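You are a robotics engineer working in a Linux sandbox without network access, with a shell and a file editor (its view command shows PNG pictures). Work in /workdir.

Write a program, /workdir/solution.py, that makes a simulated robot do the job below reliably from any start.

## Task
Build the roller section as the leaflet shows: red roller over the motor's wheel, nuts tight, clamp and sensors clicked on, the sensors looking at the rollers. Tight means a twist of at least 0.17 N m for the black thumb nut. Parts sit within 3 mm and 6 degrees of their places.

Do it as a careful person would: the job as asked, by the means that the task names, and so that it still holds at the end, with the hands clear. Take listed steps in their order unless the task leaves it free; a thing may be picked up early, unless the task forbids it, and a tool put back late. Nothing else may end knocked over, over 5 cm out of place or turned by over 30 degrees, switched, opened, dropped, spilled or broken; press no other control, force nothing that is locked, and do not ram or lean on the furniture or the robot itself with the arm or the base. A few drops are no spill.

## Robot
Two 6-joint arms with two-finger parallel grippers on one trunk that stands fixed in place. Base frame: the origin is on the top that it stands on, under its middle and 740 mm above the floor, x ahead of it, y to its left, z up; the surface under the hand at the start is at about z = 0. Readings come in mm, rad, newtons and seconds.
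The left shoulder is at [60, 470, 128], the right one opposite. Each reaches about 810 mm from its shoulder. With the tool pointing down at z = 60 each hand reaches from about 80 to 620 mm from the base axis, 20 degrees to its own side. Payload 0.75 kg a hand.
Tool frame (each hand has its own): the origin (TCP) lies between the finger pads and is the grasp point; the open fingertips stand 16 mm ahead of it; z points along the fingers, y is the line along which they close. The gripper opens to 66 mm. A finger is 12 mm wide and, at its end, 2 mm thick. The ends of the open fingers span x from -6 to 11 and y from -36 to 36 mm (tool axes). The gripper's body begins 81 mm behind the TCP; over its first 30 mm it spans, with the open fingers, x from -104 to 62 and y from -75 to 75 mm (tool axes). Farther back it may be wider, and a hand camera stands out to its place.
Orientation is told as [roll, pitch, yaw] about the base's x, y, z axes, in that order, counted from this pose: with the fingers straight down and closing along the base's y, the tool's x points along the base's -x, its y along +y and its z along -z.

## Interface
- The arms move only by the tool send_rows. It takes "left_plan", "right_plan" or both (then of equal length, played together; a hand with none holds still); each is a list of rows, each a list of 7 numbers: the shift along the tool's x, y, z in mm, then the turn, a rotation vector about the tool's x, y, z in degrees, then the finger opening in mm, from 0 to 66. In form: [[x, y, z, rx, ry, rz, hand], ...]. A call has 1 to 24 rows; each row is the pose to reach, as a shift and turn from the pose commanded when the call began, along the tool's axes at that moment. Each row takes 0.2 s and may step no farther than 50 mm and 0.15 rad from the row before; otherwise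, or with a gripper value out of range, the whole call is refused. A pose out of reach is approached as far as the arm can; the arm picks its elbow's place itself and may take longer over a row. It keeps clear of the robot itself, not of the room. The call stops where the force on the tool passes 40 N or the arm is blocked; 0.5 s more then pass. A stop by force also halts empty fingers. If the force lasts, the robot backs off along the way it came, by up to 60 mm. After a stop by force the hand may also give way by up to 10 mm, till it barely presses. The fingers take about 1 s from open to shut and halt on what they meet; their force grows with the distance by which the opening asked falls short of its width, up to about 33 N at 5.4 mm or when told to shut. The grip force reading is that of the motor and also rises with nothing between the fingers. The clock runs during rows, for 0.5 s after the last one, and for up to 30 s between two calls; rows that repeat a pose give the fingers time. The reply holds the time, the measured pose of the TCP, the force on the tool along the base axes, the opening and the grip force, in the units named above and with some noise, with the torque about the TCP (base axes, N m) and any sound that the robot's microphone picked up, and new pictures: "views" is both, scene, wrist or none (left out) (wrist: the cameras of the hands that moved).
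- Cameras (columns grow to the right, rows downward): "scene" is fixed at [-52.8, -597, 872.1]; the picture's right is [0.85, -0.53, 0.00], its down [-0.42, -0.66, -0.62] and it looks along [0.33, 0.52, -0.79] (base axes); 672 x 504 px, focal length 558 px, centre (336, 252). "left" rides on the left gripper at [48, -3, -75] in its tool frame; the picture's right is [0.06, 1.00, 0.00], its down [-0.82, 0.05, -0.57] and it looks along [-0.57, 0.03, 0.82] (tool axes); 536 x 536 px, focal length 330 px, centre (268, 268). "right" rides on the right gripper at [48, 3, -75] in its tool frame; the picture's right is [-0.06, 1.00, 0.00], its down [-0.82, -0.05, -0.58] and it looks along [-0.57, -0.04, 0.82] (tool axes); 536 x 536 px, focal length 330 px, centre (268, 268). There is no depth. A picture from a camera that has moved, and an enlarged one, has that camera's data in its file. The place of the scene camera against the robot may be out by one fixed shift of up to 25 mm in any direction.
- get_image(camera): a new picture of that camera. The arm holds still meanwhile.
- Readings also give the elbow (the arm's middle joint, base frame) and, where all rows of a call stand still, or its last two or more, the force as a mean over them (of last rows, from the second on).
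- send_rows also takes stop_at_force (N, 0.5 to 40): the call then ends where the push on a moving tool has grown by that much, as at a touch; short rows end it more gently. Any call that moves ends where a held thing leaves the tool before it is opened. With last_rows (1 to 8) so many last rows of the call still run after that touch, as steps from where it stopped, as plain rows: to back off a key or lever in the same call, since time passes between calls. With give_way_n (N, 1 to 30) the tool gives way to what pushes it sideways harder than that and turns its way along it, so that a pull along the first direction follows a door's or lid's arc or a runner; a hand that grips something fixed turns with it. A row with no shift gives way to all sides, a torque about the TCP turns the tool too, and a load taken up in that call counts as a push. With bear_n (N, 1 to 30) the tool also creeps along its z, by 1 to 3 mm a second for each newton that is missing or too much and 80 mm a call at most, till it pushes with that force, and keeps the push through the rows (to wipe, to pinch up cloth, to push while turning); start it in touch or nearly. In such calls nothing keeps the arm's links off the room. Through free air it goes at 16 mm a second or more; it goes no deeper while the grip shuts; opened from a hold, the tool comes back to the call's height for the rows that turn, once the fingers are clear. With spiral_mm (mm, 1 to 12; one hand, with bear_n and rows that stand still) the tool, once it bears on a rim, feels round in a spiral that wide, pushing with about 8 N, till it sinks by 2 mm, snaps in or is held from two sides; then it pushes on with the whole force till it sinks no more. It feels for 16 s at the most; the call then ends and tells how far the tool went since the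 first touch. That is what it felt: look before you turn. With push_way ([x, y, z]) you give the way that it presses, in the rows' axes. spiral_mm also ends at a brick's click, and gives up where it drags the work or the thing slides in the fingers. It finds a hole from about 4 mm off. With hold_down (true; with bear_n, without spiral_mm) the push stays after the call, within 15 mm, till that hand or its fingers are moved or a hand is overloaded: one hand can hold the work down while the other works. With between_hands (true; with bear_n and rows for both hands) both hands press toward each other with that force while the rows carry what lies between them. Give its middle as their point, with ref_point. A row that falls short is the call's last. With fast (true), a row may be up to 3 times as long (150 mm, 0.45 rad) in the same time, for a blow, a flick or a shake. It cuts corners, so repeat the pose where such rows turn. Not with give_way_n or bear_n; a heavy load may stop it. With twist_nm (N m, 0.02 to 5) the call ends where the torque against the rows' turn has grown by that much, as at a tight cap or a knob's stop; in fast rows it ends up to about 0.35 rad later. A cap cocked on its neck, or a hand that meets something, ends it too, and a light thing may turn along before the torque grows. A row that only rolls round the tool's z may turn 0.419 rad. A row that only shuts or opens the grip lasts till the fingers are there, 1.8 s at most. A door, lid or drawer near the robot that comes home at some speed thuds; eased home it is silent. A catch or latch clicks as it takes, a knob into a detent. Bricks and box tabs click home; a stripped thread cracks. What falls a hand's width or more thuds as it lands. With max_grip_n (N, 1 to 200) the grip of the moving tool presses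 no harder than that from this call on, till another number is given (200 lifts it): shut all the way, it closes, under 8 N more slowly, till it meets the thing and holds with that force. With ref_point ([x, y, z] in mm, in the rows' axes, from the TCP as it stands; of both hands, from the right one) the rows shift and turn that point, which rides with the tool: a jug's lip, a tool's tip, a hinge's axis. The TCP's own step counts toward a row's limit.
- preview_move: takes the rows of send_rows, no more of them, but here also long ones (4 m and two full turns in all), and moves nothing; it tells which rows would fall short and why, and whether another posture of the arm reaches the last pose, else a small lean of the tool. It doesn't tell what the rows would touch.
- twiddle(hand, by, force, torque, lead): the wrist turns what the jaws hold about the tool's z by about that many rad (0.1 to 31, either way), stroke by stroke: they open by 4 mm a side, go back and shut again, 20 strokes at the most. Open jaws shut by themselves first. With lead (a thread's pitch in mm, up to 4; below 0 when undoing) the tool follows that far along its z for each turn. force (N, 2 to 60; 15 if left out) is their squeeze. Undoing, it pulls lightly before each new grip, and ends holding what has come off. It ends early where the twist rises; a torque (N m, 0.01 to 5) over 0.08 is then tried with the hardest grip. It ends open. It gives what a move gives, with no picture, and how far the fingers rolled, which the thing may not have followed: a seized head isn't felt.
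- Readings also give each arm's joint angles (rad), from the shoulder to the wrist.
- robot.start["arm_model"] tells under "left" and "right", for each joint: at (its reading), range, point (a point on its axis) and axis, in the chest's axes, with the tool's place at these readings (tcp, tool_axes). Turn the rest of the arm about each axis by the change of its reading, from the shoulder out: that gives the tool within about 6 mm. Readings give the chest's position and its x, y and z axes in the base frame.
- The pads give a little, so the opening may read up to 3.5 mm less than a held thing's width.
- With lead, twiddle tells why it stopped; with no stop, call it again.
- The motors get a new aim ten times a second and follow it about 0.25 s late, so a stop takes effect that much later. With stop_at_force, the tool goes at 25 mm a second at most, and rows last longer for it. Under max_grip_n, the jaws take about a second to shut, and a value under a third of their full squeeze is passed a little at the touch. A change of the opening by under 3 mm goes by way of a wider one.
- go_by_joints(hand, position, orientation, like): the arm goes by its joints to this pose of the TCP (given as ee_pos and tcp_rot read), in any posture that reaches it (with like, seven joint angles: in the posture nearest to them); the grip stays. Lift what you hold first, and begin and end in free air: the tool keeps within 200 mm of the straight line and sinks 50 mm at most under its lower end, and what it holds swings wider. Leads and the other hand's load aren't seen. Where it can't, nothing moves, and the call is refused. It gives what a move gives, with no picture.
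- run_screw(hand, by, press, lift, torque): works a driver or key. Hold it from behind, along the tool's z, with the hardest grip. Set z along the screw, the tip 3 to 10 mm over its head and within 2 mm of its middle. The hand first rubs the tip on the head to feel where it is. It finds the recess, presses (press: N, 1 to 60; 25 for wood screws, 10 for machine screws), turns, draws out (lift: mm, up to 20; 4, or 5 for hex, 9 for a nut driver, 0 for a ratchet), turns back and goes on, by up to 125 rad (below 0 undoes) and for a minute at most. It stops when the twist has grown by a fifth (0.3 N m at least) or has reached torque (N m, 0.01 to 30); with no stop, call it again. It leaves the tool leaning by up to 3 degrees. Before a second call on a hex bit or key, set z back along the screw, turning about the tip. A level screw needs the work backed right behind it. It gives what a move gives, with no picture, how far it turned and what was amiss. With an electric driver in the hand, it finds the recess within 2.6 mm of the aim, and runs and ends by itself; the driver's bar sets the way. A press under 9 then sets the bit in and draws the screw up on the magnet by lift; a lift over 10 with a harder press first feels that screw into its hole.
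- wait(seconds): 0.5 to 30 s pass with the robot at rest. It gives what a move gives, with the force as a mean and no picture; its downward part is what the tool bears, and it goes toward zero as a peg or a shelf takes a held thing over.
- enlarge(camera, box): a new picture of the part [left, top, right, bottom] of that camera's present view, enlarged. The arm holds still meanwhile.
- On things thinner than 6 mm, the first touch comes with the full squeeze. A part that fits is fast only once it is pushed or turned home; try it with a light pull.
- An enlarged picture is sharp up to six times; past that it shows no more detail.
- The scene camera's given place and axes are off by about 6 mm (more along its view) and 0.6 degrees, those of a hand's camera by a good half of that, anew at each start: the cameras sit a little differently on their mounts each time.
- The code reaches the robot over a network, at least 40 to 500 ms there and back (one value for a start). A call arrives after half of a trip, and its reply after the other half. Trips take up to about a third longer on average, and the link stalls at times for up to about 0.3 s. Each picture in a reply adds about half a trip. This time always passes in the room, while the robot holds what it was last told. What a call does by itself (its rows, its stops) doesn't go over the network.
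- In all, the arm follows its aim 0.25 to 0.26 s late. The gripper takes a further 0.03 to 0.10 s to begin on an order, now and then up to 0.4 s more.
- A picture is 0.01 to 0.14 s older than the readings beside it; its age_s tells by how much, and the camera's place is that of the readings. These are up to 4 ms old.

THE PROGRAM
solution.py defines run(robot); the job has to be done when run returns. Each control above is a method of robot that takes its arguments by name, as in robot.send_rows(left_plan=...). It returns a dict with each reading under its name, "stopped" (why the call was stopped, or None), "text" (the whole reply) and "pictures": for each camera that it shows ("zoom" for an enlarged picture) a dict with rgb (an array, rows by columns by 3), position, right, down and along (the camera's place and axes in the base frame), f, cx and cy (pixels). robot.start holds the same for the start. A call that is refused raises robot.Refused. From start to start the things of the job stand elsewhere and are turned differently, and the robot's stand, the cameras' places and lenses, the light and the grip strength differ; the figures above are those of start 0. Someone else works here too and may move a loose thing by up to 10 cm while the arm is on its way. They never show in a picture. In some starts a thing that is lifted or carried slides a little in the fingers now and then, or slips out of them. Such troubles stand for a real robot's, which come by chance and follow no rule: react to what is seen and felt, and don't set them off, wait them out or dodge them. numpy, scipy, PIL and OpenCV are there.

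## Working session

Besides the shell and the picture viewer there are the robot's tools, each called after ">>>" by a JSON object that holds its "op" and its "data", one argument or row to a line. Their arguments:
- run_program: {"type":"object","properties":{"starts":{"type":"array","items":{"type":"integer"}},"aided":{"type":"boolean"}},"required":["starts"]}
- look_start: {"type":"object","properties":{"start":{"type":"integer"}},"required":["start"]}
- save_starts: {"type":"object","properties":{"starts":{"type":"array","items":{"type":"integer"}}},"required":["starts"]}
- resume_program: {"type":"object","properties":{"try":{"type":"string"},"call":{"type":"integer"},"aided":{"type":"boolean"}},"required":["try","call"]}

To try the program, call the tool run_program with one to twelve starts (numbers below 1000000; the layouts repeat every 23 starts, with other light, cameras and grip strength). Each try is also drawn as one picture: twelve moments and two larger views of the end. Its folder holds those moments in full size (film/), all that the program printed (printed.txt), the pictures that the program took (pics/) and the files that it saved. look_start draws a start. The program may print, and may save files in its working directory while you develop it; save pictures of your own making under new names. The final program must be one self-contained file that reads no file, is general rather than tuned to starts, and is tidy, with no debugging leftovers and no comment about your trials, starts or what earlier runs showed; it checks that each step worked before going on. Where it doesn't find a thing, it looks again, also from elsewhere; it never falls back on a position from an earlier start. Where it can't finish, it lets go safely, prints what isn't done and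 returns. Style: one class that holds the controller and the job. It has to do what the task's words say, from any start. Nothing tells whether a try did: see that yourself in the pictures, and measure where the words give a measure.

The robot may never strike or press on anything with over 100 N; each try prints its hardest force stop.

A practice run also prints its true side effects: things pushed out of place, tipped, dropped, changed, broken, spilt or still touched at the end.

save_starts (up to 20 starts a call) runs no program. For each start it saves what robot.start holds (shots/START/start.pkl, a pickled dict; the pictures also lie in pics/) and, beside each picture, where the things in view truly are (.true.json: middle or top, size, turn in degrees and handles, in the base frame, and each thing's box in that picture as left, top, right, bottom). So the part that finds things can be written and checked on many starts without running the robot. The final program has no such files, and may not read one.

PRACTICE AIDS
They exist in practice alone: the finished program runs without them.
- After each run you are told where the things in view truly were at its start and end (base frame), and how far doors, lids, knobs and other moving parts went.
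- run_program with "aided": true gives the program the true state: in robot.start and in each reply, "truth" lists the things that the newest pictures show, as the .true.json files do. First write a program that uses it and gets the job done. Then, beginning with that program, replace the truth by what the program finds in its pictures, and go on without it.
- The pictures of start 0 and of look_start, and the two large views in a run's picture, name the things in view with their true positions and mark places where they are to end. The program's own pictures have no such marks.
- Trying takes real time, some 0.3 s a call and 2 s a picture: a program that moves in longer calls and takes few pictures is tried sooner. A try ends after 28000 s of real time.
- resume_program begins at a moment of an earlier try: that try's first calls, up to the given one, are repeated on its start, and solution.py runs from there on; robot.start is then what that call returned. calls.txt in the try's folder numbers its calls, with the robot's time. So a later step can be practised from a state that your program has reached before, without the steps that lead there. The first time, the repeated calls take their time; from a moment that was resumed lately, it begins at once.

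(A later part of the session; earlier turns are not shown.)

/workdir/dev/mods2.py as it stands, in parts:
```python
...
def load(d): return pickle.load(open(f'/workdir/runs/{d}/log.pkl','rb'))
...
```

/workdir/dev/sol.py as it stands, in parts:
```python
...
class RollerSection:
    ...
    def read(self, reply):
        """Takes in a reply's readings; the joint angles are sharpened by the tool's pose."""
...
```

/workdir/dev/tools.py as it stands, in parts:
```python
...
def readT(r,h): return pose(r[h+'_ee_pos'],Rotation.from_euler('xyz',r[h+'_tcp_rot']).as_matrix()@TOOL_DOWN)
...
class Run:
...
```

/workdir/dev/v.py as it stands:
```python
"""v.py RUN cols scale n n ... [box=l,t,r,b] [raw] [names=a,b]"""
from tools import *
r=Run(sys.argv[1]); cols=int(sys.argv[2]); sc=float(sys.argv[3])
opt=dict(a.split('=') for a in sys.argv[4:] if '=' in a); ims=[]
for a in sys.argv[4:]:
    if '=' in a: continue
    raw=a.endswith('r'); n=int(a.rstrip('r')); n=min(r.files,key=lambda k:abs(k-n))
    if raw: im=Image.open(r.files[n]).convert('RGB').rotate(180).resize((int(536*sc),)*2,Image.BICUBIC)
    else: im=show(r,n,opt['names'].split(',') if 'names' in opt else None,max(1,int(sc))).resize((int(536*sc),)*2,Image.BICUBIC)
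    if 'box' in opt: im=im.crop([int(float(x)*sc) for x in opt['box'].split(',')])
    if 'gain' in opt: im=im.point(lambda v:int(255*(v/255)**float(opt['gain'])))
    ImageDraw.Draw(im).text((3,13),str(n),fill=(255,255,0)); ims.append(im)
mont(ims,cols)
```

```bash
cd /workdir/runs/021_start67; awk 'NR>=165 && NR<=330' dev.txt | cut -c1-200 | grep -vE 'pic .* (steel|red|nut|sensor|stop|rail|plate) '; awk 'NR>=595 && NR<=660' dev.txt | cut -c1-200 | grep -vE 'pic ' 
```

```text
   pic [127] r clamp sup 0.97 n 80 move [-0.91 0.54 0.39 | 1.15 1.40 0.36] sd [0.18 0.07 0.17 | 0.28 0.26 0.31] 
   pic [127] r clamp sup 0.97 n 80 move [-0.74 0.54 0.65 | 1.46 1.59 0.16] sd [0.21 0.07 0.24 | 0.36 0.28 0.39] wide
   held in plate [-45.48 1.12 39.25 | 1.33 2.02 0.39] F [-3.5, -6.2, -1.9] w 43.0
   pic [129] r clamp sup 0.92 n 77 move [-0.04 -0.02 0.02 | -0.02 0.00 0.09] sd [0.13 0.05 0.14 | 0.19 0.19 0.22] 
   pic [129] r clamp sup 0.90 n 76 move [-0.13 -0.06 -0.24 | -0.18 -0.62 0.26] sd [0.21 0.08 0.24 | 0.27 0.28 0.31] wide
   held in plate [-44.31 -0.13 15.42 | 0.01 0.07 -0.08] F [-5.4, -8.1, -0.8] w 43.0
   #135 servo 6 calls from [0.14 -0.07 -7.92 | -0.07 0.01 0.08] to [-0.09 -0.84 -2.24 | 0.33 0.07 0.25]
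#135 t=361 cpu=41 dip right 6.7310390678577114
#136 t=363 cpu=41 dip right 3.661463674230859
   pic [138] r clamp sup 0.90 n 74 move [-0.00 -0.02 -0.01 | -0.01 -0.03 0.10] sd [0.16 0.06 0.16 | 0.17 0.23 0.19] 
   pic [138] r clamp sup 0.90 n 76 move [0.02 -0.05 -0.02 | -0.09 -0.12 0.36] sd [0.22 0.09 0.26 | 0.28 0.29 0.34] wide
   held in plate [-44.90 0.57 6.77 | -0.06 -0.71 -0.29] F [2.5, 5.3, 4.3] w 43.0
#138 t=366 cpu=42 dip right -4.744665044189626
#139 t=369 cpu=42 dip right -3.263933801620963
   pic [141] r clamp sup 0.95 n 70 move [0.04 -0.02 0.00 | -0.05 -0.06 0.05] sd [0.17 0.06 0.16 | 0.16 0.24 0.18] 
   pic [141] r clamp sup 0.95 n 70 move [0.09 -0.06 0.04 | -0.20 -0.10 0.27] sd [0.22 0.10 0.27 | 0.29 0.30 0.35] wide
   held in plate [-45.89 1.42 9.44 | 0.14 -0.48 -0.23] F [-1.0, -3.7, -2.4] w 43.0
   #153 servo 12 calls from [-1.34 -1.98 -1.95 | 0.48 0.14 0.23] to [0.08 -0.77 -3.36 | 0.68 0.14 -0.05]
   pic [154] r clamp sup 0.95 n 73 move [-0.06 0.01 -0.05 | 0.03 0.04 -0.00] sd [0.13 0.05 0.13 | 0.14 0.19 0.16] 
   pic [154] r clamp sup 0.94 n 72 move [-0.18 0.03 -0.18 | 0.06 0.01 0.07] sd [0.21 0.08 0.25 | 0.27 0.29 0.30] wide
   held in plate [-44.60 0.08 10.93 | 0.16 -0.65 0.06] F [-1.0, -2.4, -1.4] w 43.0
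   #154 servo 0 calls from [0.02 -0.80 -3.44 | 0.65 0.16 -0.06] to [0.02 -0.80 -3.44 | 0.65 0.16 -0.06]
#154 t=395 cpu=43 dip right 7.926379040008467
#155 t=397 cpu=43 dip right 3.0967470627416667
   pic [157] r clamp sup 0.85 n 76 move [-0.00 0.01 0.03 | 0.03 0.06 -0.02] sd [0.16 0.06 0.16 | 0.14 0.23 0.16] 
   pic [157] r clamp sup 0.85 n 76 move [0.04 0.05 0.12 | 0.21 0.13 -0.10] sd [0.22 0.09 0.26 | 0.30 0.29 0.34] wide
   held in plate [-44.18 -0.57 5.91 | -0.02 -1.01 0.03] F [-0.6, -2.2, -0.6] w 43.0
#157 t=400 cpu=43 dip right -5.596199193192982
#158 t=403 cpu=43 dip right -3.281503820250869
   pic [160] r clamp sup 0.92 n 79 move [0.00 0.01 0.05 | 0.03 0.02 -0.04] sd [0.16 0.06 0.16 | 0.13 0.24 0.16] 
   pic [160] r clamp sup 0.92 n 79 move [0.11 0.04 0.20 | 0.30 0.14 -0.37] sd [0.21 0.08 0.25 | 0.28 0.29 0.32] wide
   held in plate [-45.95 -0.55 12.04 | 0.12 -0.32 -0.06] F [5.2, 9.3, -1.5] w 43.0
   #172 servo 12 calls from [0.60 -2.63 -4.55 | 0.32 0.12 0.06] to [0.26 -0.98 -4.55 | 0.70 0.55 -0.10]
   pic [173] r clamp sup 0.94 n 74 move [-0.04 -0.00 -0.06 | -0.00 -0.03 0.02] sd [0.13 0.05 0.13 | 0.12 0.18 0.14] 
   pic [173] r clamp sup 0.96 n 73 move [-0.16 0.02 -0.43 | -0.02 -0.68 0.09] sd [0.21 0.08 0.24 | 0.27 0.29 0.31] wide
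   held in plate [-44.14 0.18 12.12 | 0.54 -0.71 0.12] F [0.9, 0.0, 0.2] w 43.0
   #174 servo 1 calls from [0.13 -1.05 -4.64 | 0.72 0.54 -0.12] to [0.02 -1.23 -4.45 | 0.74 0.51 -0.05]
#174 t=431 cpu=44 dip right 8.927240077682383
   pic [176] r clamp sup 0.86 n 69 move [-0.01 -0.00 -0.02 | -0.01 0.14 -0.04] sd [0.16 0.06 0.16 | 0.13 0.23 0.15] 
   pic [176] r clamp sup 0.86 n 68 move [0.01 0.00 0.05 | 0.02 0.29 -0.19] sd [0.22 0.10 0.26 | 0.29 0.29 0.33] wide
   held in plate [-43.79 -0.62 4.47 | 0.19 -1.22 0.10] F [-4.8, -6.7, -3.5] w 43.0
#176 t=434 cpu=44 push_home right   
#177 t=437 cpu=44 press right 18
   #178 send_rows: None heard: snap
   pic [180] r clamp sup 0.35 n 76 move [-0.44 -0.08 0.42 | -0.12 0.05 -0.05] sd [0.22 0.08 0.19 | 0.15 0.30 0.17] 
   pic [180] r clamp sup 0.92 n 67 move [-0.79 -1.05 1.58 | -2.64 1.77 -1.16] sd [0.25 0.11 0.30 | 0.31 0.26 0.35] wide
   held in plate [-43.95 -0.07 0.23 | -0.03 0.59 0.09] F [-2.4, -1.6, 1.8] w 43.3
#180 t=443 cpu=45 release right
   #181 send_rows: None heard: pop
   #181 fingers 54.0 -> 54.3 0.1
  !!! mount RuntimeError the clamp has come loose
#182 t=447 cpu=45 recover
#182 t=447 cpu=45 start_afresh right 25
==== again 1 clamp call 184
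#184 t=451 cpu=45 fetch clamp 
#184 t=451 cpu=45 pick left clamp cost 1.34 [307.31 77.77 50.21 | 0.45 0.48 -90.18] w 44 at [307.31  81.12  16.24] aside 0 
   pic [188] l clamp sup 0.90 n 62 move [-0.45 0.06 -0.15 | 0.04 1.04 -0.02] sd [0.26 0.23 0.60 | 0.48 0.25 0.25] 
   pic [188] l clamp sup 0.90 n 62 move [0.00 0.00 -0.00 | -0.00 0.00 -0.00] sd [0.18 0.17 0.43 | 0.34 0.18 0.18] 
   pic [190] l clamp sup 0.88 n 75 move [-0.02 -0.05 -0.34 | -0.01 -0.06 0.07] sd [0.15 0.11 0.32 | 0.25 0.15 0.15] 
   pic [192] l clamp sup 0.94 n 75 move [-0.02 0.06 0.37 | -0.10 -0.18 -0.05] sd [0.14 0.09 0.25 | 0.20 0.13 0.14] 
   #194 servo 2 calls from [0.56 1.09 -1.05 | 0.01 0.22 0.15] to [-0.45 0.26 0.59 | -0.34 0.44 -0.13]
   #195 fingers 0 -> 43.4 32.9
   pic [196] l clamp sup 0.95 n 67 move [0.16 -0.15 0.10 | 0.19 -0.65 -0.10] sd [0.13 0.10 0.23 | 0.28 0.17 0.23] 
   picked True
#196 t=480 cpu=47 insert left  
   pic [198] l clamp sup 0.96 n 59 move [0.19 0.11 -0.13 | -0.04 -0.11 -0.17] sd [0.14 0.08 0.21 | 0.30 0.22 0.24] 
   pic [198] l clamp sup 0.96 n 58 move [0.24 0.11 -0.32 | -0.18 0.03 -0.29] sd [0.15 0.08 0.27 | 0.33 0.24 0.26] wide
   held in plate [-43.77 -1.25 34.23 | -0.09 -0.14 -0.30] F [0.0, 0.1, -0.7] w 43.4
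   pic [200] l clamp sup 0.86 n 71 move [-0.01 0.01 0.03 | 0.12 -0.05 0.07] sd [0.10 0.06 0.18 | 0.23 0.16 0.18] 
   pic [200] l clamp sup 0.88 n 72 move [-0.09 0.03 0.27 | 0.40 -0.20 0.27] sd [0.15 0.09 0.30 | 0.36 0.23 0.28] wide
   held in plate [-44.65 -0.63 14.25 | 0.01 0.01 0.10] F [-2.3, 3.2, -0.7] w 43.4
   #206 servo 6 calls from [0.63 -0.45 -6.75 | -0.01 0.01 -0.10] to [-0.39 1.05 -4.00 | 0.09 0.07 -0.18]
#206 t=499 cpu=48 dip left 8.49494944166546
   pic [208] l clamp sup 0.92 n 63 move [-0.06 -0.03 0.11 | 0.05 -0.04 0.10] sd [0.13 0.07 0.21 | 0.22 0.19 0.16] 
   pic [208] l clamp sup 0.81 n 62 move [0.42 -0.02 -1.78 | -0.28 1.40 0.06] sd [0.20 0.13 0.38 | 0.45 0.21 0.30] wide
   held in plate [-44.40 -0.60 2.66 | -0.44 0.82 0.13] F [2.5, -2.2, -0.8] w 43.4
#208 t=502 cpu=48 push_home left   
   #209 send_rows: None heard: snap
#209 t=505 cpu=48 press left 18
   pic [212] l clamp sup 0.92 n 64 move [-0.06 -0.02 0.09 | 0.01 0.03 0.01] sd [0.14 0.08 0.22 | 0.21 0.18 0.15] 
   pic [212] l clamp sup 0.94 n 65 move [-0.14 -0.04 0.29 | 0.14 -0.02 0.09] sd [0.18 0.13 0.37 | 0.44 0.20 0.29] wide
   held in plate [-43.87 -0.06 0.10 | -0.18 0.05 0.09] F [-4.5, 5.1, 1.1] w 43.4
#212 t=510 cpu=48 release left
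   #213 send_rows: None heard: pop
   #213 fingers 54.0 -> 54.1 0.1
  !!! mount RuntimeError the clamp has come loose
#214 t=515 cpu=48 recover
#214 t=515 cpu=48 start_afresh left 25
==== again 1 clamp call 216
#216 t=519 cpu=48 fetch clamp 
#216 t=519 cpu=49 pick left clamp cost 3.80 [307.42 84.03 50.12 | 0.17 0.09 89.82] w 44 at [307.31  81.06  16.12] aside 0 
   pic [219] l clamp sup 0.89 n 66 move [-1.27 -0.14 0.34 | -0.20 1.38 0.09] sd [0.22 0.22 0.58 | 0.45 0.27 0.25] 
   pic [219] l clamp sup 0.89 n 66 move [0.00 -0.00 0.01 | -0.00 0.00 0.00] sd [0.16 0.16 0.41 | 0.32 0.19 0.18] 
   pic [221] l clamp sup 0.93 n 76 move [-0.07 -0.07 -0.07 | -0.04 -0.00 0.05] sd [0.14 0.10 0.31 | 0.22 0.16 0.15] 
   pic [223] l clamp sup 0.97 n 76 move [0.17 0.10 -0.06 | 0.07 0.09 0.01] sd [0.13 0.08 0.23 | 0.18 0.13 0.13] 
   #224 servo 1 calls from [0.76 -0.09 -0.36 | 0.25 -0.09 -0.05] to [0.58 0.20 -0.49 | 0.31 -0.05 -0.02]
   #225 send_rows: None heard: snap
   #225 fingers 0 -> 43.2 32.9
   pic [226] l clamp sup 0.92 n 66 move [0.33 0.07 0.11 | 0.08 -0.11 0.20] sd [0.12 0.09 0.20 | 0.26 0.17 0.24] 
   picked True
#226 t=543 cpu=50 insert left  
   #227 send_rows: None heard: pop
   pic [228] l clamp sup 0.94 n 65 move [0.06 0.01 -0.05 | 0.06 -0.24 0.09] sd [0.14 0.08 0.22 | 0.31 0.22 0.25] 
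   pic [228] l clamp sup 0.96 n 63 move [-0.02 0.00 -0.26 | -0.10 -0.34 0.21] sd [0.17 0.09 0.32 | 0.38 0.23 0.29] wide
   held in plate [-43.95 -0.04 33.46 | 0.08 -0.24 -0.12] F [-4.5, 5.2, -2.3] w 43.2
   pic [230] l clamp sup 0.88 n 65 move [-0.03 -0.03 -0.07 | -0.11 0.02 0.02] sd [0.11 0.07 0.19 | 0.24 0.16 0.18] 
   pic [230] l clamp sup 0.91 n 68 move [-0.15 -0.11 -0.36 | -0.60 -0.05 0.27] sd [0.17 0.10 0.32 | 0.37 0.24 0.28] wide
   held in plate [-43.99 0.50 13.18 | -0.04 0.01 -0.12] F [-1.4, 1.7, -0.7] w 43.2
   #233 servo 3 calls from [-0.52 0.21 -5.68 | -0.01 -0.04 0.12] to [-0.79 0.62 -3.85 | -0.01 -0.13 0.03]
#233 t=558 cpu=51 dip left 8.345588030184341
   pic [235] l clamp sup 0.88 n 72 move [-0.06 0.01 -0.07 | -0.01 0.10 -0.01] sd [0.13 0.06 0.20 | 0.21 0.19 0.17] 
   pic [235] l clamp sup 0.89 n 70 move [-0.07 -0.01 -0.08 | -0.10 0.12 0.00] sd [0.16 0.09 0.31 | 0.35 0.22 0.28] wide
   held in plate [-44.57 -0.13 3.11 | -0.65 0.90 -0.07] F [0.0, 1.4, -1.3] w 43.2
#235 t=561 cpu=52 push_home left   
#236 t=563 cpu=52 press left 18
   #237 send_rows: None heard: snap
   pic [239] l clamp sup 0.90 n 68 move [-0.14 -0.03 0.07 | -0.05 0.34 -0.03] sd [0.13 0.07 0.21 | 0.20 0.19 0.16] 
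   pic [239] l clamp sup 0.88 n 71 move [-0.09 -0.10 0.25 | -0.23 0.43 -0.03] sd [0.17 0.11 0.35 | 0.38 0.22 0.28] wide
   held in plate [-43.97 -0.05 0.31 | -0.12 0.34 -0.05] F [-3.2, 5.8, 0.3] w 43.2
#239 t=569 cpu=52 release left
   #240 send_rows: None heard: pop
   #240 fingers 54.0 -> 54.2 0.0
  !!! mount RuntimeError the clamp has come loose
#241 t=573 cpu=52 recover
#241 t=573 cpu=52 start_afresh left 25
==== again 1 clamp call 243
#243 t=577 cpu=52 fetch clamp 
#243 t=577 cpu=53 pick left clamp cost 5.33 [307.37 71.70 49.70 | 19.07 19.14 -88.86] w 44 at [307.36  81.15  16.33] aside 0 
   pic [246] l clamp sup 0.95 n 56 move [-0.37 0.54 0.77 | 1.57 1.16 0.17] sd [2.25 1.43 0.72 | 2.60 3.75 0.18] 
   pic [246] l clamp sup 0.91 n 56 move [-0.47 -0.07 -0.14 | -0.08 0.80 0.01] sd [1.84 1.01 0.49 | 1.84 3.08 0.13] 
   pic [248] l clamp sup 0.97 n 65 move [-0.13 -0.14 -0.14 | -0.07 -0.44 0.04] sd [1.54 0.69 0.52 | 1.26 2.57 0.11] 
   pic [250] l clamp sup 0.96 n 69 move [-0.03 0.28 0.21 | -0.09 0.20 0.01] sd [1.23 0.45 0.44 | 0.87 2.06 0.09] 
   #253 servo 3 calls from [-0.45 0.74 -0.88 | 0.31 0.21 -0.01] to [0.11 -0.59 1.76 | -0.23 0.02 0.04]
   #254 send_rows: None heard: snap
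   #254 fingers 0 -> 43.2 32.5
   pic [255] l clamp sup 0.95 n 70 move [-0.26 -0.00 -0.17 | -0.05 0.32 -0.10] sd [1.22 0.41 0.44 | 0.75 2.05 0.11] 
   picked True
#255 t=605 cpu=54 insert left  
   #256 send_rows: None heard: pop
   pic [257] l clamp sup 0.97 n 70 move [-1.25 -0.17 0.16 | -0.05 2.10 0.09] sd [1.03 0.44 0.37 | 0.85 1.74 0.12] 
   pic [257] l clamp sup 0.92 n 67 move [-1.25 -0.47 -1.79 | 0.10 2.28 0.13] sd [1.91 0.60 0.70 | 1.15 3.29 0.14] wide
   held in plate [-46.07 0.51 34.13 | 0.02 1.85 0.14] F [-0.3, 1.7, -0.9] w 43.5
   pic [259] l clamp sup 0.95 n 51 move [0.15 -0.08 -0.23 | -0.11 -0.32 -0.05] sd [0.22 0.36 0.28 | 0.68 0.36 0.10] 
   pic [259] l clamp sup 0.94 n 49 move [0.13 -0.29 -0.91 | -0.67 -0.22 -0.16] sd [0.28 0.71 1.19 | 1.26 0.40 0.21] wide
   held in plate [-42.92 0.42 13.00 | 0.07 -0.54 -0.09] F [6.8, -9.7, 0.9] w 43.5
   #262 servo 3 calls from [-0.36 0.98 -5.59 | 0.54 0.06 0.09] to [-0.39 0.31 -3.61 | 0.41 0.19 0.02]
#462 t=1007 cpu=80 press left 18
   #463 send_rows: None heard: snap
   held in plate [-43.61 0.26 -0.59 | 0.97 0.61 -0.50] F [-1.0, -0.3, 1.2] w 43.5
#465 t=1013 cpu=81 release left
   #466 send_rows: None heard: pop
   #466 fingers 54.0 -> 54.2 0.0
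  !!! mount RuntimeError the clamp has come loose
#467 t=1018 cpu=81 recover
#467 t=1018 cpu=81 start_afresh left 25
==== again 1 clamp call 469
#469 t=1021 cpu=81 fetch clamp 
#469 t=1021 cpu=82 pick left clamp cost 6.07 [307.13 91.23 48.16 | -25.13 23.96 86.53] w 44 at [307.55  80.55  15.42] aside 0 
   #476 servo 0 calls from [-0.49 0.37 -1.19 | -0.47 0.09 -0.20] to [-0.49 0.37 -1.19 | -0.47 0.09 -0.20]
   #477 send_rows: None heard: snap
   #477 fingers 0 -> 43.5 33.0
   picked True
#478 t=1044 cpu=83 insert left  
   #479 send_rows: None heard: pop
   held in plate [-45.90 0.81 31.30 | 2.61 3.40 0.51] F [-2.0, 2.1, -2.0] w 43.5
   held in plate [-41.67 0.32 12.13 | -0.07 -3.99 0.00] F [1.0, -1.4, -1.6] w 43.5
   #496 servo 14 calls from [-0.36 -0.02 -3.77 | 3.99 -0.09 -0.00] to [0.29 -0.02 -3.66 | 0.91 1.03 -0.26]
#496 t=1079 cpu=84 dip left 8.338476786619482
#497 t=1081 cpu=84 dip left 2.7212958104483267
   held in plate [-43.91 1.21 3.80 | 0.36 -0.27 0.52] F [0.1, -1.6, -2.4] w 43.5
#499 t=1084 cpu=85 push_home left   
#500 t=1086 cpu=85 press left 18
   #501 send_rows: None heard: snap
   held in plate [-43.61 1.47 -1.67 | 2.97 0.01 -0.53] F [1.9, -4.3, 1.3] w 43.2
#503 t=1092 cpu=85 release left
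   #504 fingers 54.0 -> 53.7 0.0
#505 t=1097 cpu=85 inspect left clamp
==== step 2 green frame call 507
#507 t=1100 cpu=86 fetch green frame 
#507 t=1100 cpu=86 pick right green frame cost 2.24 [477.64 -150.49 57.59 | 12.47 -12.61 88.73] w 8 at [ 477.65 -148.97    0.  ] aside 0 
   #519 servo 4 calls from [1.05 -0.01 -0.61 | -0.01 -0.00 -0.14] to [-0.28 0.49 0.60 | 0.22 0.30 0.03]
   #520 fingers 0 -> 7.5 33.4
   picked True
#521 t=1132 cpu=87 insert right  
```

```bash
cd /workdir/runs/021_start67; awk 'NR>=118 && NR<=162' dev.txt | cut -c1-200 | grep -vE 'pic .* (steel|red|nut|sensor|stop|rail|plate) '; grep -E '^(motor|clamp) True' ../021_*/dev.txt | cut -c1-150; cd /workdir/dev; python - <<'E'
from tools import *
r=Run('021_start67')
for n,name,k,rep in r.log['calls']:
    if 207<=n<=214 or 224<=n<=227 or 235<=n<=241 or 499<=n<=505: print(n,name,len(k.get('left_plan',[])),[np.round(v[-1],1).tolist() if isinstance(v,list) and isinstance(v[0],list) else '' for v in k.values()],rep['left_ee_pos'],rep['left_ft_force'],rep['left_wrist_torque'],rep['left_width'],rep.get('heard'))
E
python v.py 021_start67 3 1.5 212r 219r 223r 246r 257r 507r box=100,100,436,480
```

```text
   pic [93] l motor sup 0.73 n 174 move [0.05 -0.05 -0.05 | -0.12 0.01 0.02] sd [0.10 0.18 0.13 | 0.41 0.13 0.09] 
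   pic [93] l motor sup 0.73 n 174 move [0.17 -0.17 -0.19 | -0.43 0.03 0.08] sd [0.15 0.26 0.19 | 0.59 0.18 0.13] wide
   held in plate [-76.52 0.12 9.35 | -0.18 0.10 0.20] F [2.7, -2.5, -3.3] w 22.9
   #96 servo 3 calls from [-0.26 -0.47 -4.33 | -0.10 -0.18 -0.20] to [-0.71 0.52 -3.16 | 0.06 -0.01 -0.01]
#96 t=277 cpu=35 dip left 7.64746483919291
#97 t=279 cpu=35 dip left 2.751827967216137
   pic [99] l motor sup 0.73 n 172 move [0.10 -0.04 -0.09 | -0.08 -0.07 0.04] sd [0.12 0.16 0.15 | 0.35 0.17 0.08] 
   pic [99] l motor sup 0.72 n 172 move [0.15 -0.11 -0.15 | -0.26 -0.06 0.08] sd [0.15 0.26 0.19 | 0.59 0.18 0.12] wide
   held in plate [-76.20 0.29 3.14 | -0.26 0.42 0.31] F [-1.3, 3.3, -0.8] w 22.9
#99 t=282 cpu=36 dip left -6.15178196288395
   pic [101] l motor sup 0.71 n 173 move [0.01 -0.01 -0.02 | -0.03 0.02 0.02] sd [0.12 0.14 0.15 | 0.31 0.17 0.08] 
   pic [101] l motor sup 0.71 n 173 move [0.06 -0.05 -0.08 | -0.14 0.01 0.04] sd [0.15 0.26 0.19 | 0.59 0.19 0.13] wide
   held in plate [-74.93 1.11 9.34 | 0.18 -0.23 0.43] F [1.8, -2.7, -2.4] w 22.9
   #104 servo 3 calls from [-1.11 0.97 -4.39 | 0.23 0.18 -0.43] to [0.05 0.63 -3.44 | -0.27 0.43 -0.05]
#104 t=292 cpu=36 dip left 8.00598794032284
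#105 t=294 cpu=36 dip left 1.6052853118674655
   pic [107] l motor sup 0.69 n 164 move [-0.02 -0.02 0.01 | -0.03 0.07 0.03] sd [0.12 0.13 0.15 | 0.29 0.17 0.08] 
   pic [107] l motor sup 0.60 n 170 move [1.86 -0.03 -2.10 | 0.20 -1.52 0.28] sd [0.16 0.25 0.21 | 0.56 0.21 0.13] wide
   held in plate [-76.60 -1.47 1.67 | -0.02 1.10 0.27] F [-1.3, 2.8, -2.8] w 22.9
#107 t=297 cpu=37 push_home left   
#108 t=299 cpu=37 press left 6
   pic [111] l motor sup 0.67 n 167 move [-0.63 0.01 0.41 | -0.05 1.69 0.03] sd [0.12 0.12 0.14 | 0.27 0.17 0.08] 
   pic [111] l motor sup 0.66 n 167 move [-0.64 -0.17 0.44 | -0.53 2.00 0.18] sd [0.15 0.25 0.19 | 0.58 0.19 0.12] wide
   held in plate [-76.32 -1.23 0.89 | -0.08 1.52 -0.16] F [-2.0, 3.3, 1.2] w 22.9
#111 t=305 cpu=37 release left
#113 t=310 cpu=37 inspect left motor
   pic [115] l motor sup 0.85 n 80 move [-1.30 -0.72 0.68 | -0.03 0.51 -0.32] sd [0.18 0.21 0.30 | 0.40 0.39 0.18] 
   pic [115] l motor sup 0.82 n 130 move [-2.89 -0.89 2.97 | 0.29 3.78 0.23] sd [0.09 0.22 0.24 | 0.42 0.23 0.15] wide
==== step 1 clamp call 115
#115 t=313 cpu=38 fetch clamp 
#115 t=313 cpu=39 pick right clamp cost 3.19 [191.97 -289.09 35.59 | 13.45 -12.02 95.74] w 44 at [ 191.8  -287.57    0.  ] aside 0 
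   pic [118] r clamp sup 0.94 n 80 move [0.67 0.41 1.07 | -0.10 0.06 -0.03] sd [0.22 0.08 0.35 | 0.18 0.18 0.24] 
   pic [118] r clamp sup 0.96 n 79 move [0.05 -0.01 0.11 | -0.02 0.02 0.01] sd [0.16 0.06 0.25 | 0.14 0.15 0.17] 
   pic [120] r clamp sup 0.98 n 94 move [0.16 -0.13 -0.21 | -0.03 0.07 -0.01] sd [0.16 0.06 0.20 | 0.13 0.14 0.15] 
   pic [122] r clamp sup 0.98 n 114 move [-0.14 -0.17 -0.07 | -0.01 0.04 -0.00] sd [0.15 0.05 0.15 | 0.12 0.13 0.15] 
   #122 servo 0 calls from [-0.43 -0.54 -0.21 | -0.21 0.03 0.22] to [-0.43 -0.54 -0.21 | -0.21 0.03 0.22]
   #123 fingers 0 -> 43.4 32.5
   pic [124] r clamp sup 0.98 n 93 move [-0.48 -0.01 0.15 | 0.11 0.13 0.23] sd [0.15 0.06 0.13 | 0.19 0.19 0.26] 
../021_start54/dev.txt:clamp True [309.47 34.55 15.52 | 0.94 0.35 -89.66] mounted [0.04 0.02 -0.37 | 0.43 0.85 0.29]
../021_start54/dev.txt:motor True [309.52 65.67 15.82 | -0.59 0.36 -89.56] mounted [0.72 0.10 -0.05 | -0.56 -0.11 0.39]
../021_start55/dev.txt:clamp True [307.28 90.40 16.16 | 0.39 0.46 -89.99] mounted [0.01 -0.02 0.22 | 0.02 0.57 -0.22]
../021_start55/dev.txt:motor True [307.02 121.86 15.79 | -0.52 0.24 -89.32] mounted [0.35 -0.16 -0.14 | -0.42 -0.15 0.45]
../021_start56/dev.txt:clamp True [299.67 84.12 16.87 | -0.02 0.23 -90.43] mounted [0.05 0.01 0.91 | -0.07 0.17 -0.10]
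../021_start56/dev.txt:motor True [299.29 115.74 16.02 | -0.11 0.25 -90.86] mounted [0.24 -0.55 0.08 | -0.14 0.13 -0.53]
../021_start58/dev.txt:clamp True [311.56 81.17 16.14 | 0.30 0.48 -90.82] mounted [0.01 -0.05 0.13 | -0.09 0.49 -0.06]
../021_start58/dev.txt:motor True [311.22 113.13 15.69 | -0.03 -0.22 -90.56] mounted [-0.14 -0.82 -0.32 | 0.15 -0.16 0.21]
../021_start59/dev.txt:clamp True [306.76 84.80 16.59 | -0.10 -0.07 -89.85] mounted [0.32 -0.07 0.47 | -0.03 -0.16 -0.02]
../021_start59/dev.txt:motor True [306.32 116.89 15.91 | 0.01 -0.42 -89.97] mounted [0.03 -0.41 -0.24 | 0.26 -0.31 -0.14]
../021_start61/dev.txt:clamp True [305.62 80.12 15.97 | 0.01 0.51 -90.65] mounted [-0.04 -0.06 -0.02 | -0.29 0.31 0.12]
../021_start61/dev.txt:motor True [305.58 111.67 15.66 | -0.21 -0.19 -90.95] mounted [0.21 -0.52 -0.34 | 0.01 -0.27 -0.19]
../021_start63/dev.txt:clamp True [305.27 36.27 15.76 | 0.98 0.15 -89.51] mounted [0.12 -0.00 -0.35 | 0.53 0.69 -0.06]
../021_start63/dev.txt:motor True [304.55 67.67 16.03 | -0.01 -0.18 -89.76] mounted [0.51 -0.42 -0.09 | 0.11 -0.15 -0.31]
../021_start64/dev.txt:clamp True [312.58 80.31 15.54 | 0.67 0.24 -90.49] mounted [0.18 -0.01 -0.39 | 0.27 0.59 0.16]
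../021_start64/dev.txt:motor True [313.23 111.58 15.70 | -0.36 0.11 -90.68] mounted [0.71 0.28 -0.23 | -0.30 -0.15 -0.02]
../021_start65/dev.txt:clamp True [306.89 81.91 16.44 | 0.23 0.65 -90.08] mounted [0.30 -0.07 0.38 | -0.29 0.55 0.29]
../021_start65/dev.txt:motor True [307.05 113.48 16.08 | -0.21 -0.12 -90.61] mounted [0.53 -0.12 0.01 | -0.07 -0.22 -0.24]
../021_start66/dev.txt:clamp True [304.26 83.26 16.15 | 0.14 0.57 -90.57] mounted [0.05 -0.12 0.19 | -0.25 0.47 0.08]
../021_start66/dev.txt:motor True [304.80 114.82 15.93 | -0.37 -0.04 -90.93] mounted [0.28 0.07 -0.01 | -0.18 -0.24 -0.28]
../021_start67/dev.txt:clamp True [307.54 81.20 16.51 | 0.20 0.12 -91.12] mounted [0.15 0.01 0.52 | 0.04 0.20 -0.84]
../021_start67/dev.txt:motor True [306.99 114.40 16.61 | 0.37 0.43 -90.60] mounted [-1.25 -0.70 0.62 | -0.04 0.50 -0.32]
../021_start68/dev.txt:clamp True [307.50 35.61 16.29 | -0.07 0.38 -89.48] mounted [0.39 -0.12 0.34 | -0.28 0.24 0.18]
../021_start68/dev.txt:motor True [307.83 67.10 16.11 | -0.32 -0.25 -89.72] mounted [0.70 0.40 0.18 | -0.03 -0.33 -0.06]
207 send_rows 5 [[0.4, -0.8, 8.1, 0.7, 0.7, -0.1, 0.0]] [307.0, 83.2, 51.7] [1.5, -1.6, 0.3] [0.07, 0.17, 0.01] 43.4 None
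208 send_rows 1 [[0.0, 0.0, 0.0, 0.0, 0.0, 0.0, 0.0], ''] [307.1, 83.1, 51.8] [2.5, -2.2, -0.8] [0.03, 0.11, 0.03] 43.4 None
209 send_rows 5 [[-0.4, 0.5, 3.0, -0.5, -0.8, 0.3, 0.0]] [307.6, 83.0, 49.4] [4.6, -6.0, -3.1] [0.38, 0.56, -0.03] 43.4 snap
210 send_rows 7 [[7.5, -8.5, 27.1, 2.6, 2.9, -0.1, 0.0]] [307.7, 83.3, 49.2] [2.1, -3.9, 24.4] [0.42, 0.06, -0.01] 43.4 None
211 send_rows 6 [[-5.1, 6.5, -22.9, -2.1, -2.4, 0.1, 0.0]] [307.6, 83.1, 49.2] [-3.8, 5.9, -0.1] [-0.42, -0.26, -0.06] 43.4 None
212 send_rows 1 [[0.0, 0.0, 0.0, 0.0, 0.0, 0.0, 0.0], ''] [307.7, 83.1, 49.2] [-4.5, 5.1, 1.1] [-0.35, -0.32, -0.02] 43.4 None
213 send_rows 1 [[0.0, 0.0, 0.0, 0.0, 0.0, 0.0, 54.0]] [308.1, 83.1, 48.1] [2.9, -4.6, 1.6] [0.12, 0.16, 0.04] 54.1 pop
214 send_rows 8 [[0.0, 1.7, -33.8, -0.5, -0.6, -0.2, 54.0]] [308.2, 81.7, 77.9] [1.4, -3.0, -0.1] [-0.1, 0.07, 0.04] 54.1 None
224 send_rows 4 [[0.2, -0.3, -0.2, 0.2, 0.2, 0.0, 56.0]] [306.9, 89.7, 50.6] [-0.5, -0.6, 0.5] [0.02, 0.08, 0.05] 56.0 None
225 send_rows 1 [[0.0, 0.0, 0.0, 0.0, 0.0, 0.0, 0.0]] [307.1, 89.6, 50.6] [0.3, -2.2, 0.4] [0.05, 0.11, -0.01] 43.2 snap
226 send_rows 1 [[0.0, 0.0, 0.0, 0.0, 0.0, 0.0, 0.0], ''] [307.1, 89.6, 50.6] [0.4, -2.5, 0.0] [0.09, 0.1, 0.0] 43.2 None
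227 send_rows 11 [[-1.4, -0.0, -33.0, 0.3, 1.4, 0.3, 0.0]] [307.2, 90.5, 83.5] [-4.0, 5.2, -2.6] [-0.16, -0.24, -0.03] 43.2 pop
235 send_rows 1 [[0.0, 0.0, 0.0, 0.0, 0.0, 0.0, 0.0], ''] [307.7, 90.4, 53.6] [0.0, 1.4, -1.3] [-0.24, -0.02, 0.05] 43.2 None
236 send_rows 5 [[0.3, -0.1, 2.8, 0.8, 1.0, -0.0, 0.0]] [308.1, 89.8, 51.4] [5.3, -7.4, 3.3] [0.24, 0.21, 0.01] 43.2 None
237 send_rows 7 [[-8.5, 7.6, 26.0, -2.4, -3.0, 0.0, 0.0]] [307.3, 90.2, 50.6] [-1.6, 3.6, 20.8] [-0.19, -0.28, -0.03] 43.2 snap
238 send_rows 6 [[6.3, -5.4, -22.0, 2.0, 2.5, 0.1, 0.0]] [307.3, 90.1, 50.6] [-4.4, 5.4, -1.4] [-0.2, -0.5, -0.01] 43.2 None
239 send_rows 1 [[0.0, 0.0, 0.0, 0.0, 0.0, 0.0, 0.0], ''] [307.3, 90.1, 50.6] [-3.2, 5.8, 0.3] [-0.26, -0.51, 0.05] 43.2 None
240 send_rows 1 [[0.0, 0.0, 0.0, 0.0, 0.0, 0.0, 54.0]] [307.7, 90.4, 50.5] [0.5, -0.2, 2.7] [0.3, 0.06, 0.0] 54.2 pop
241 send_rows 8 [[0.3, -1.4, -34.8, 0.4, 0.4, -0.2, 54.0]] [307.9, 90.1, 77.9] [5.5, -7.1, -0.3] [0.25, 0.12, -0.01] 54.2 None
499 send_rows 1 [[0.0, 0.0, 0.0, 0.0, 0.0, 0.0, 0.0], ''] [305.6, 96.8, 55.0] [0.1, -1.6, -2.4] [-0.17, -0.14, 0.21] 43.5 None
500 send_rows 6 [[-0.6, 0.3, 2.8, -0.4, -0.0, 0.1, 0.0]] [305.8, 96.7, 52.2] [1.9, -0.8, -2.6] [-0.13, -0.02, 0.13] 43.5 None
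501 send_rows 7 [[-36.4, 8.8, 17.2, -2.6, -6.8, 3.3, 0.0]] [305.1, 97.3, 49.8] [4.5, -11.8, 16.7] [-0.41, 0.14, 0.36] 43.5 snap
502 send_rows 6 [[27.5, -8.3, -16.4, 2.9, 3.8, -0.9, 0.0]] [304.9, 97.1, 49.4] [-0.1, -1.9, -0.9] [0.01, -0.44, 0.16] 43.2 None
503 send_rows 1 [[0.0, 0.0, 0.0, 0.0, 0.0, 0.0, 0.0], ''] [304.9, 97.1, 49.4] [1.9, -4.3, 1.3] [0.05, -0.31, 0.11] 43.2 None
504 send_rows 1 [[0.0, 0.0, 0.0, 0.0, 0.0, 0.0, 54.0]] [305.1, 97.6, 49.4] [0.7, -1.7, 1.7] [-0.06, -0.3, 0.07] 53.7 None
505 send_rows 8 [[18.6, -3.2, -30.2, 0.7, 0.6, 0.4, 54.0]] [306.0, 97.4, 80.6] [0.3, 0.9, -1.8] [-0.2, -0.15, 0.17] 53.7 None
```

View /tmp/a.png

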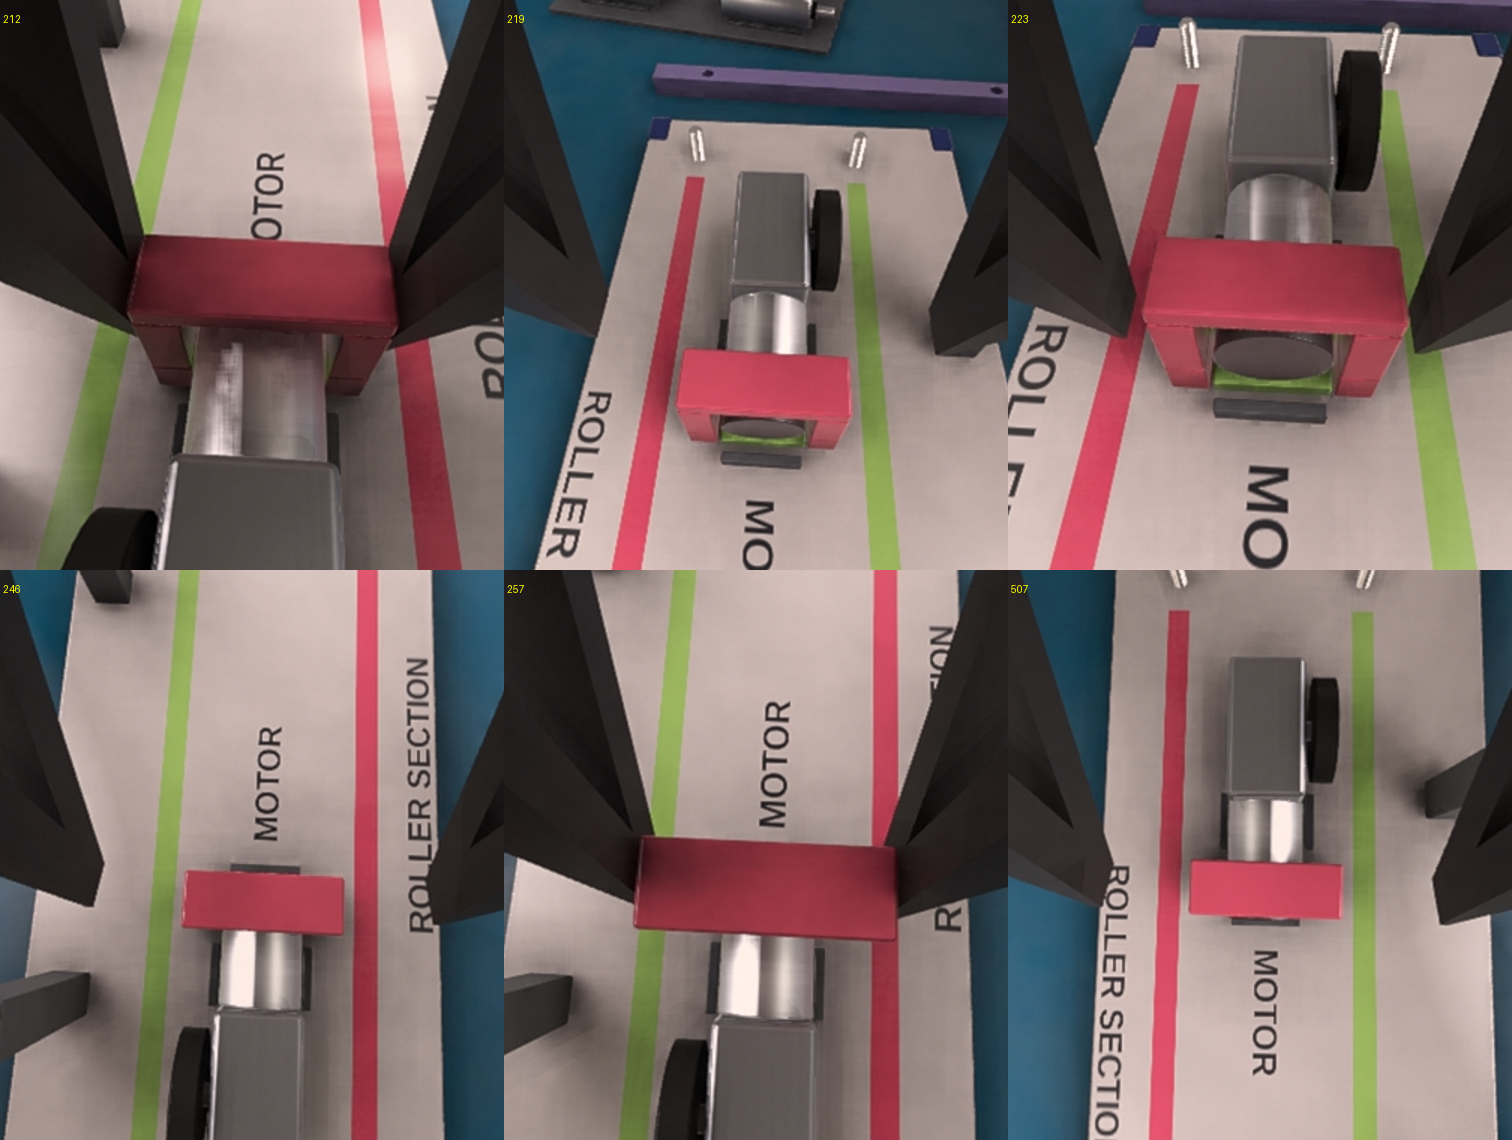

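```bash
cd /workdir/dev; cat > t70.py <<'E'
from tools import *
import re
for d in sorted(glob.glob('/workdir/runs/02[0-9]*')):
    if len(sys.argv)>1 and sys.argv[1] not in d: continue
    log=pickle.load(open(d+'/log.pkl','rb')); calls={c[0]:c for c in log['calls']}
    t=open(d+'/dev.txt').read()
    for m in re.finditer(r'press (\w+) (?:18|28)\n((?:   .*\n)*)#(\d+) t=\d+ cpu=\d+ release',t):
        side=m[1]; n=int(m[3]); a,b=calls[n][3],calls[n+1][3]
        held=re.findall(r'held in plate (\[.*\]) F',m[2])
        if a[side+'_width']<35 and not b.get('heard'): continue
        T=readT(a,side)
        print(d[-11:],n,side[0],'w',a[side+'_width'],'dpos',np.array(b[side+'_ee_pos'])-a[side+'_ee_pos'],'Fz',a[side+'_ft_force'][2],'tilt %.0f'%np.degrees(np.arccos(-T[2,2])),held[-1] if held else '',b.get('heard') or '')
E
python t70.py
```

```text
020_start26 423 l w 42.9 dpos [0.2 0.1 0. ] Fz 3.6 tilt 1 [-43.86 -0.07 -0.01 | -0.14 -0.18 -0.08] 
020_start31 277 l w 43.5 dpos [ 0.4 -0.8 -0.6] Fz -0.8 tilt 2 [-43.86 -0.02 -0.04 | -0.44 -0.01 -0.02] 
020_start34 172 l w 43.4 dpos [-0.3 -0.2 -0.1] Fz 2.4 tilt 4 [-43.71 0.00 -0.13 | -0.00 -0.20 -0.05] 
020_start36 214 l w 43.5 dpos [-0.3 -0.1 -0.1] Fz 4.4 tilt 0 [-43.95 -0.07 0.30 | -0.16 -0.20 -0.12] 
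020_start37 218 l w 43.5 dpos [0.  0.1 0. ] Fz 2.1 tilt 3 [-43.76 -0.23 0.03 | -0.56 -0.31 -0.09] 
020_start39 158 l w 43.5 dpos [ 0.   0.  -0.1] Fz 1.3 tilt 3 [-43.78 -0.06 -0.15 | -0.45 -0.13 -0.06] 
020_start43 190 l w 43.1 dpos [ 0.  -0.1  0. ] Fz 3.0 tilt 4 [-43.91 0.03 0.20 | 0.27 -0.04 0.08] 
020_start45 346 r w 43.1 dpos [-0.1 -0.1 -0.1] Fz 3.9 tilt 2 [-44.13 -0.03 0.03 | -0.14 0.23 -0.02] 
021_start54 153 l w 43.2 dpos [-0.4 -0.1 -0.2] Fz 1.6 tilt 2 [-43.95 0.04 0.15 | 0.12 -0.16 0.18] 
021_start55 218 l w 43.4 dpos [ 0.6  0.6 -0.1] Fz 2.9 tilt 5 [-43.88 0.35 -0.02 | 0.99 -0.05 -0.26] 
021_start56 151 r w 43.7 dpos [-0.2 -0.4 -1. ] Fz 5.6 tilt 25 [-43.03 0.82 -0.07 | 1.55 -1.82 0.11] 
021_start58 135 r w 43.6 dpos [ 0.  -0.1  0. ] Fz 0.4 tilt 15 [-44.20 0.08 0.07 | 0.41 0.57 -0.27] 
021_start59 142 r w 43.6 dpos [0. 0. 0.] Fz 3.3 tilt 30 [-43.08 0.88 0.12 | 1.77 -1.18 0.47] 
021_start61 129 r w 43.0 dpos [ 0.  -0.3 -0.9] Fz 1.4 tilt 18 [-44.02 0.28 -0.32 | 0.67 -0.56 0.17] 
021_start63 166 l w 43.3 dpos [0.1 0.  0. ] Fz -1.0 tilt 2 [-44.04 -0.04 -0.88 | 0.25 0.58 -0.04] 
021_start64 142 r w 43.5 dpos [ 0.9 -0.5 -0.3] Fz 4.0 tilt 15 [-43.92 0.26 0.10 | 0.67 0.20 0.10] pop
021_start64 168 l w 43.2 dpos [-0.2  0.1 -0.1] Fz -1.8 tilt 5 [-43.98 -0.12 -2.09 | -0.55 2.70 -0.16] 
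021_start65 162 r w 43.5 dpos [-0.1 -0.4 -1. ] Fz 6.6 tilt 16 [-43.59 0.05 0.54 | 0.30 0.70 -0.38] 
021_start66 259 r w 43.8 dpos [0.1 0.1 0.1] Fz 1.6 tilt 18 [-44.15 0.32 -0.32 | 1.08 0.11 0.39] 
021_start67 180 r w 43.3 dpos [-1.1 -0.7 -2.4] Fz 1.8 tilt 15 [-43.95 -0.07 0.23 | -0.03 0.59 0.09] pop
021_start67 212 l w 43.4 dpos [ 0.4  0.  -1.1] Fz 1.1 tilt 2 [-43.87 -0.06 0.10 | -0.18 0.05 0.09] pop
021_start67 239 l w 43.2 dpos [ 0.4  0.3 -0.1] Fz 0.3 tilt 1 [-43.97 -0.05 0.31 | -0.12 0.34 -0.05] pop
021_start67 320 l w 43.6 dpos [ 0.   0.1 -0.3] Fz 1.5 tilt 23 [-43.18 -0.74 -1.46 | -2.03 -1.25 0.12] pop
021_start67 434 r w 43.5 dpos [-0.1 -0.3 -0.3] Fz 1.4 tilt 23 [-43.23 0.74 -0.82 | 2.27 -0.02 0.73] pop
021_start67 465 l w 43.5 dpos [ 0.9  0.9 -0.2] Fz 1.2 tilt 21 [-43.61 0.26 -0.59 | 0.97 0.61 -0.50] pop
021_start67 503 l w 43.2 dpos [0.2 0.5 0. ] Fz 1.3 tilt 28 [-43.61 1.47 -1.67 | 2.97 0.01 -0.53] 
021_start68 188 r w 43.2 dpos [-0.2  0.4  0.1] Fz 2.6 tilt 8 [-43.74 0.17 -0.51 | 0.62 -0.26 0.62] 
```

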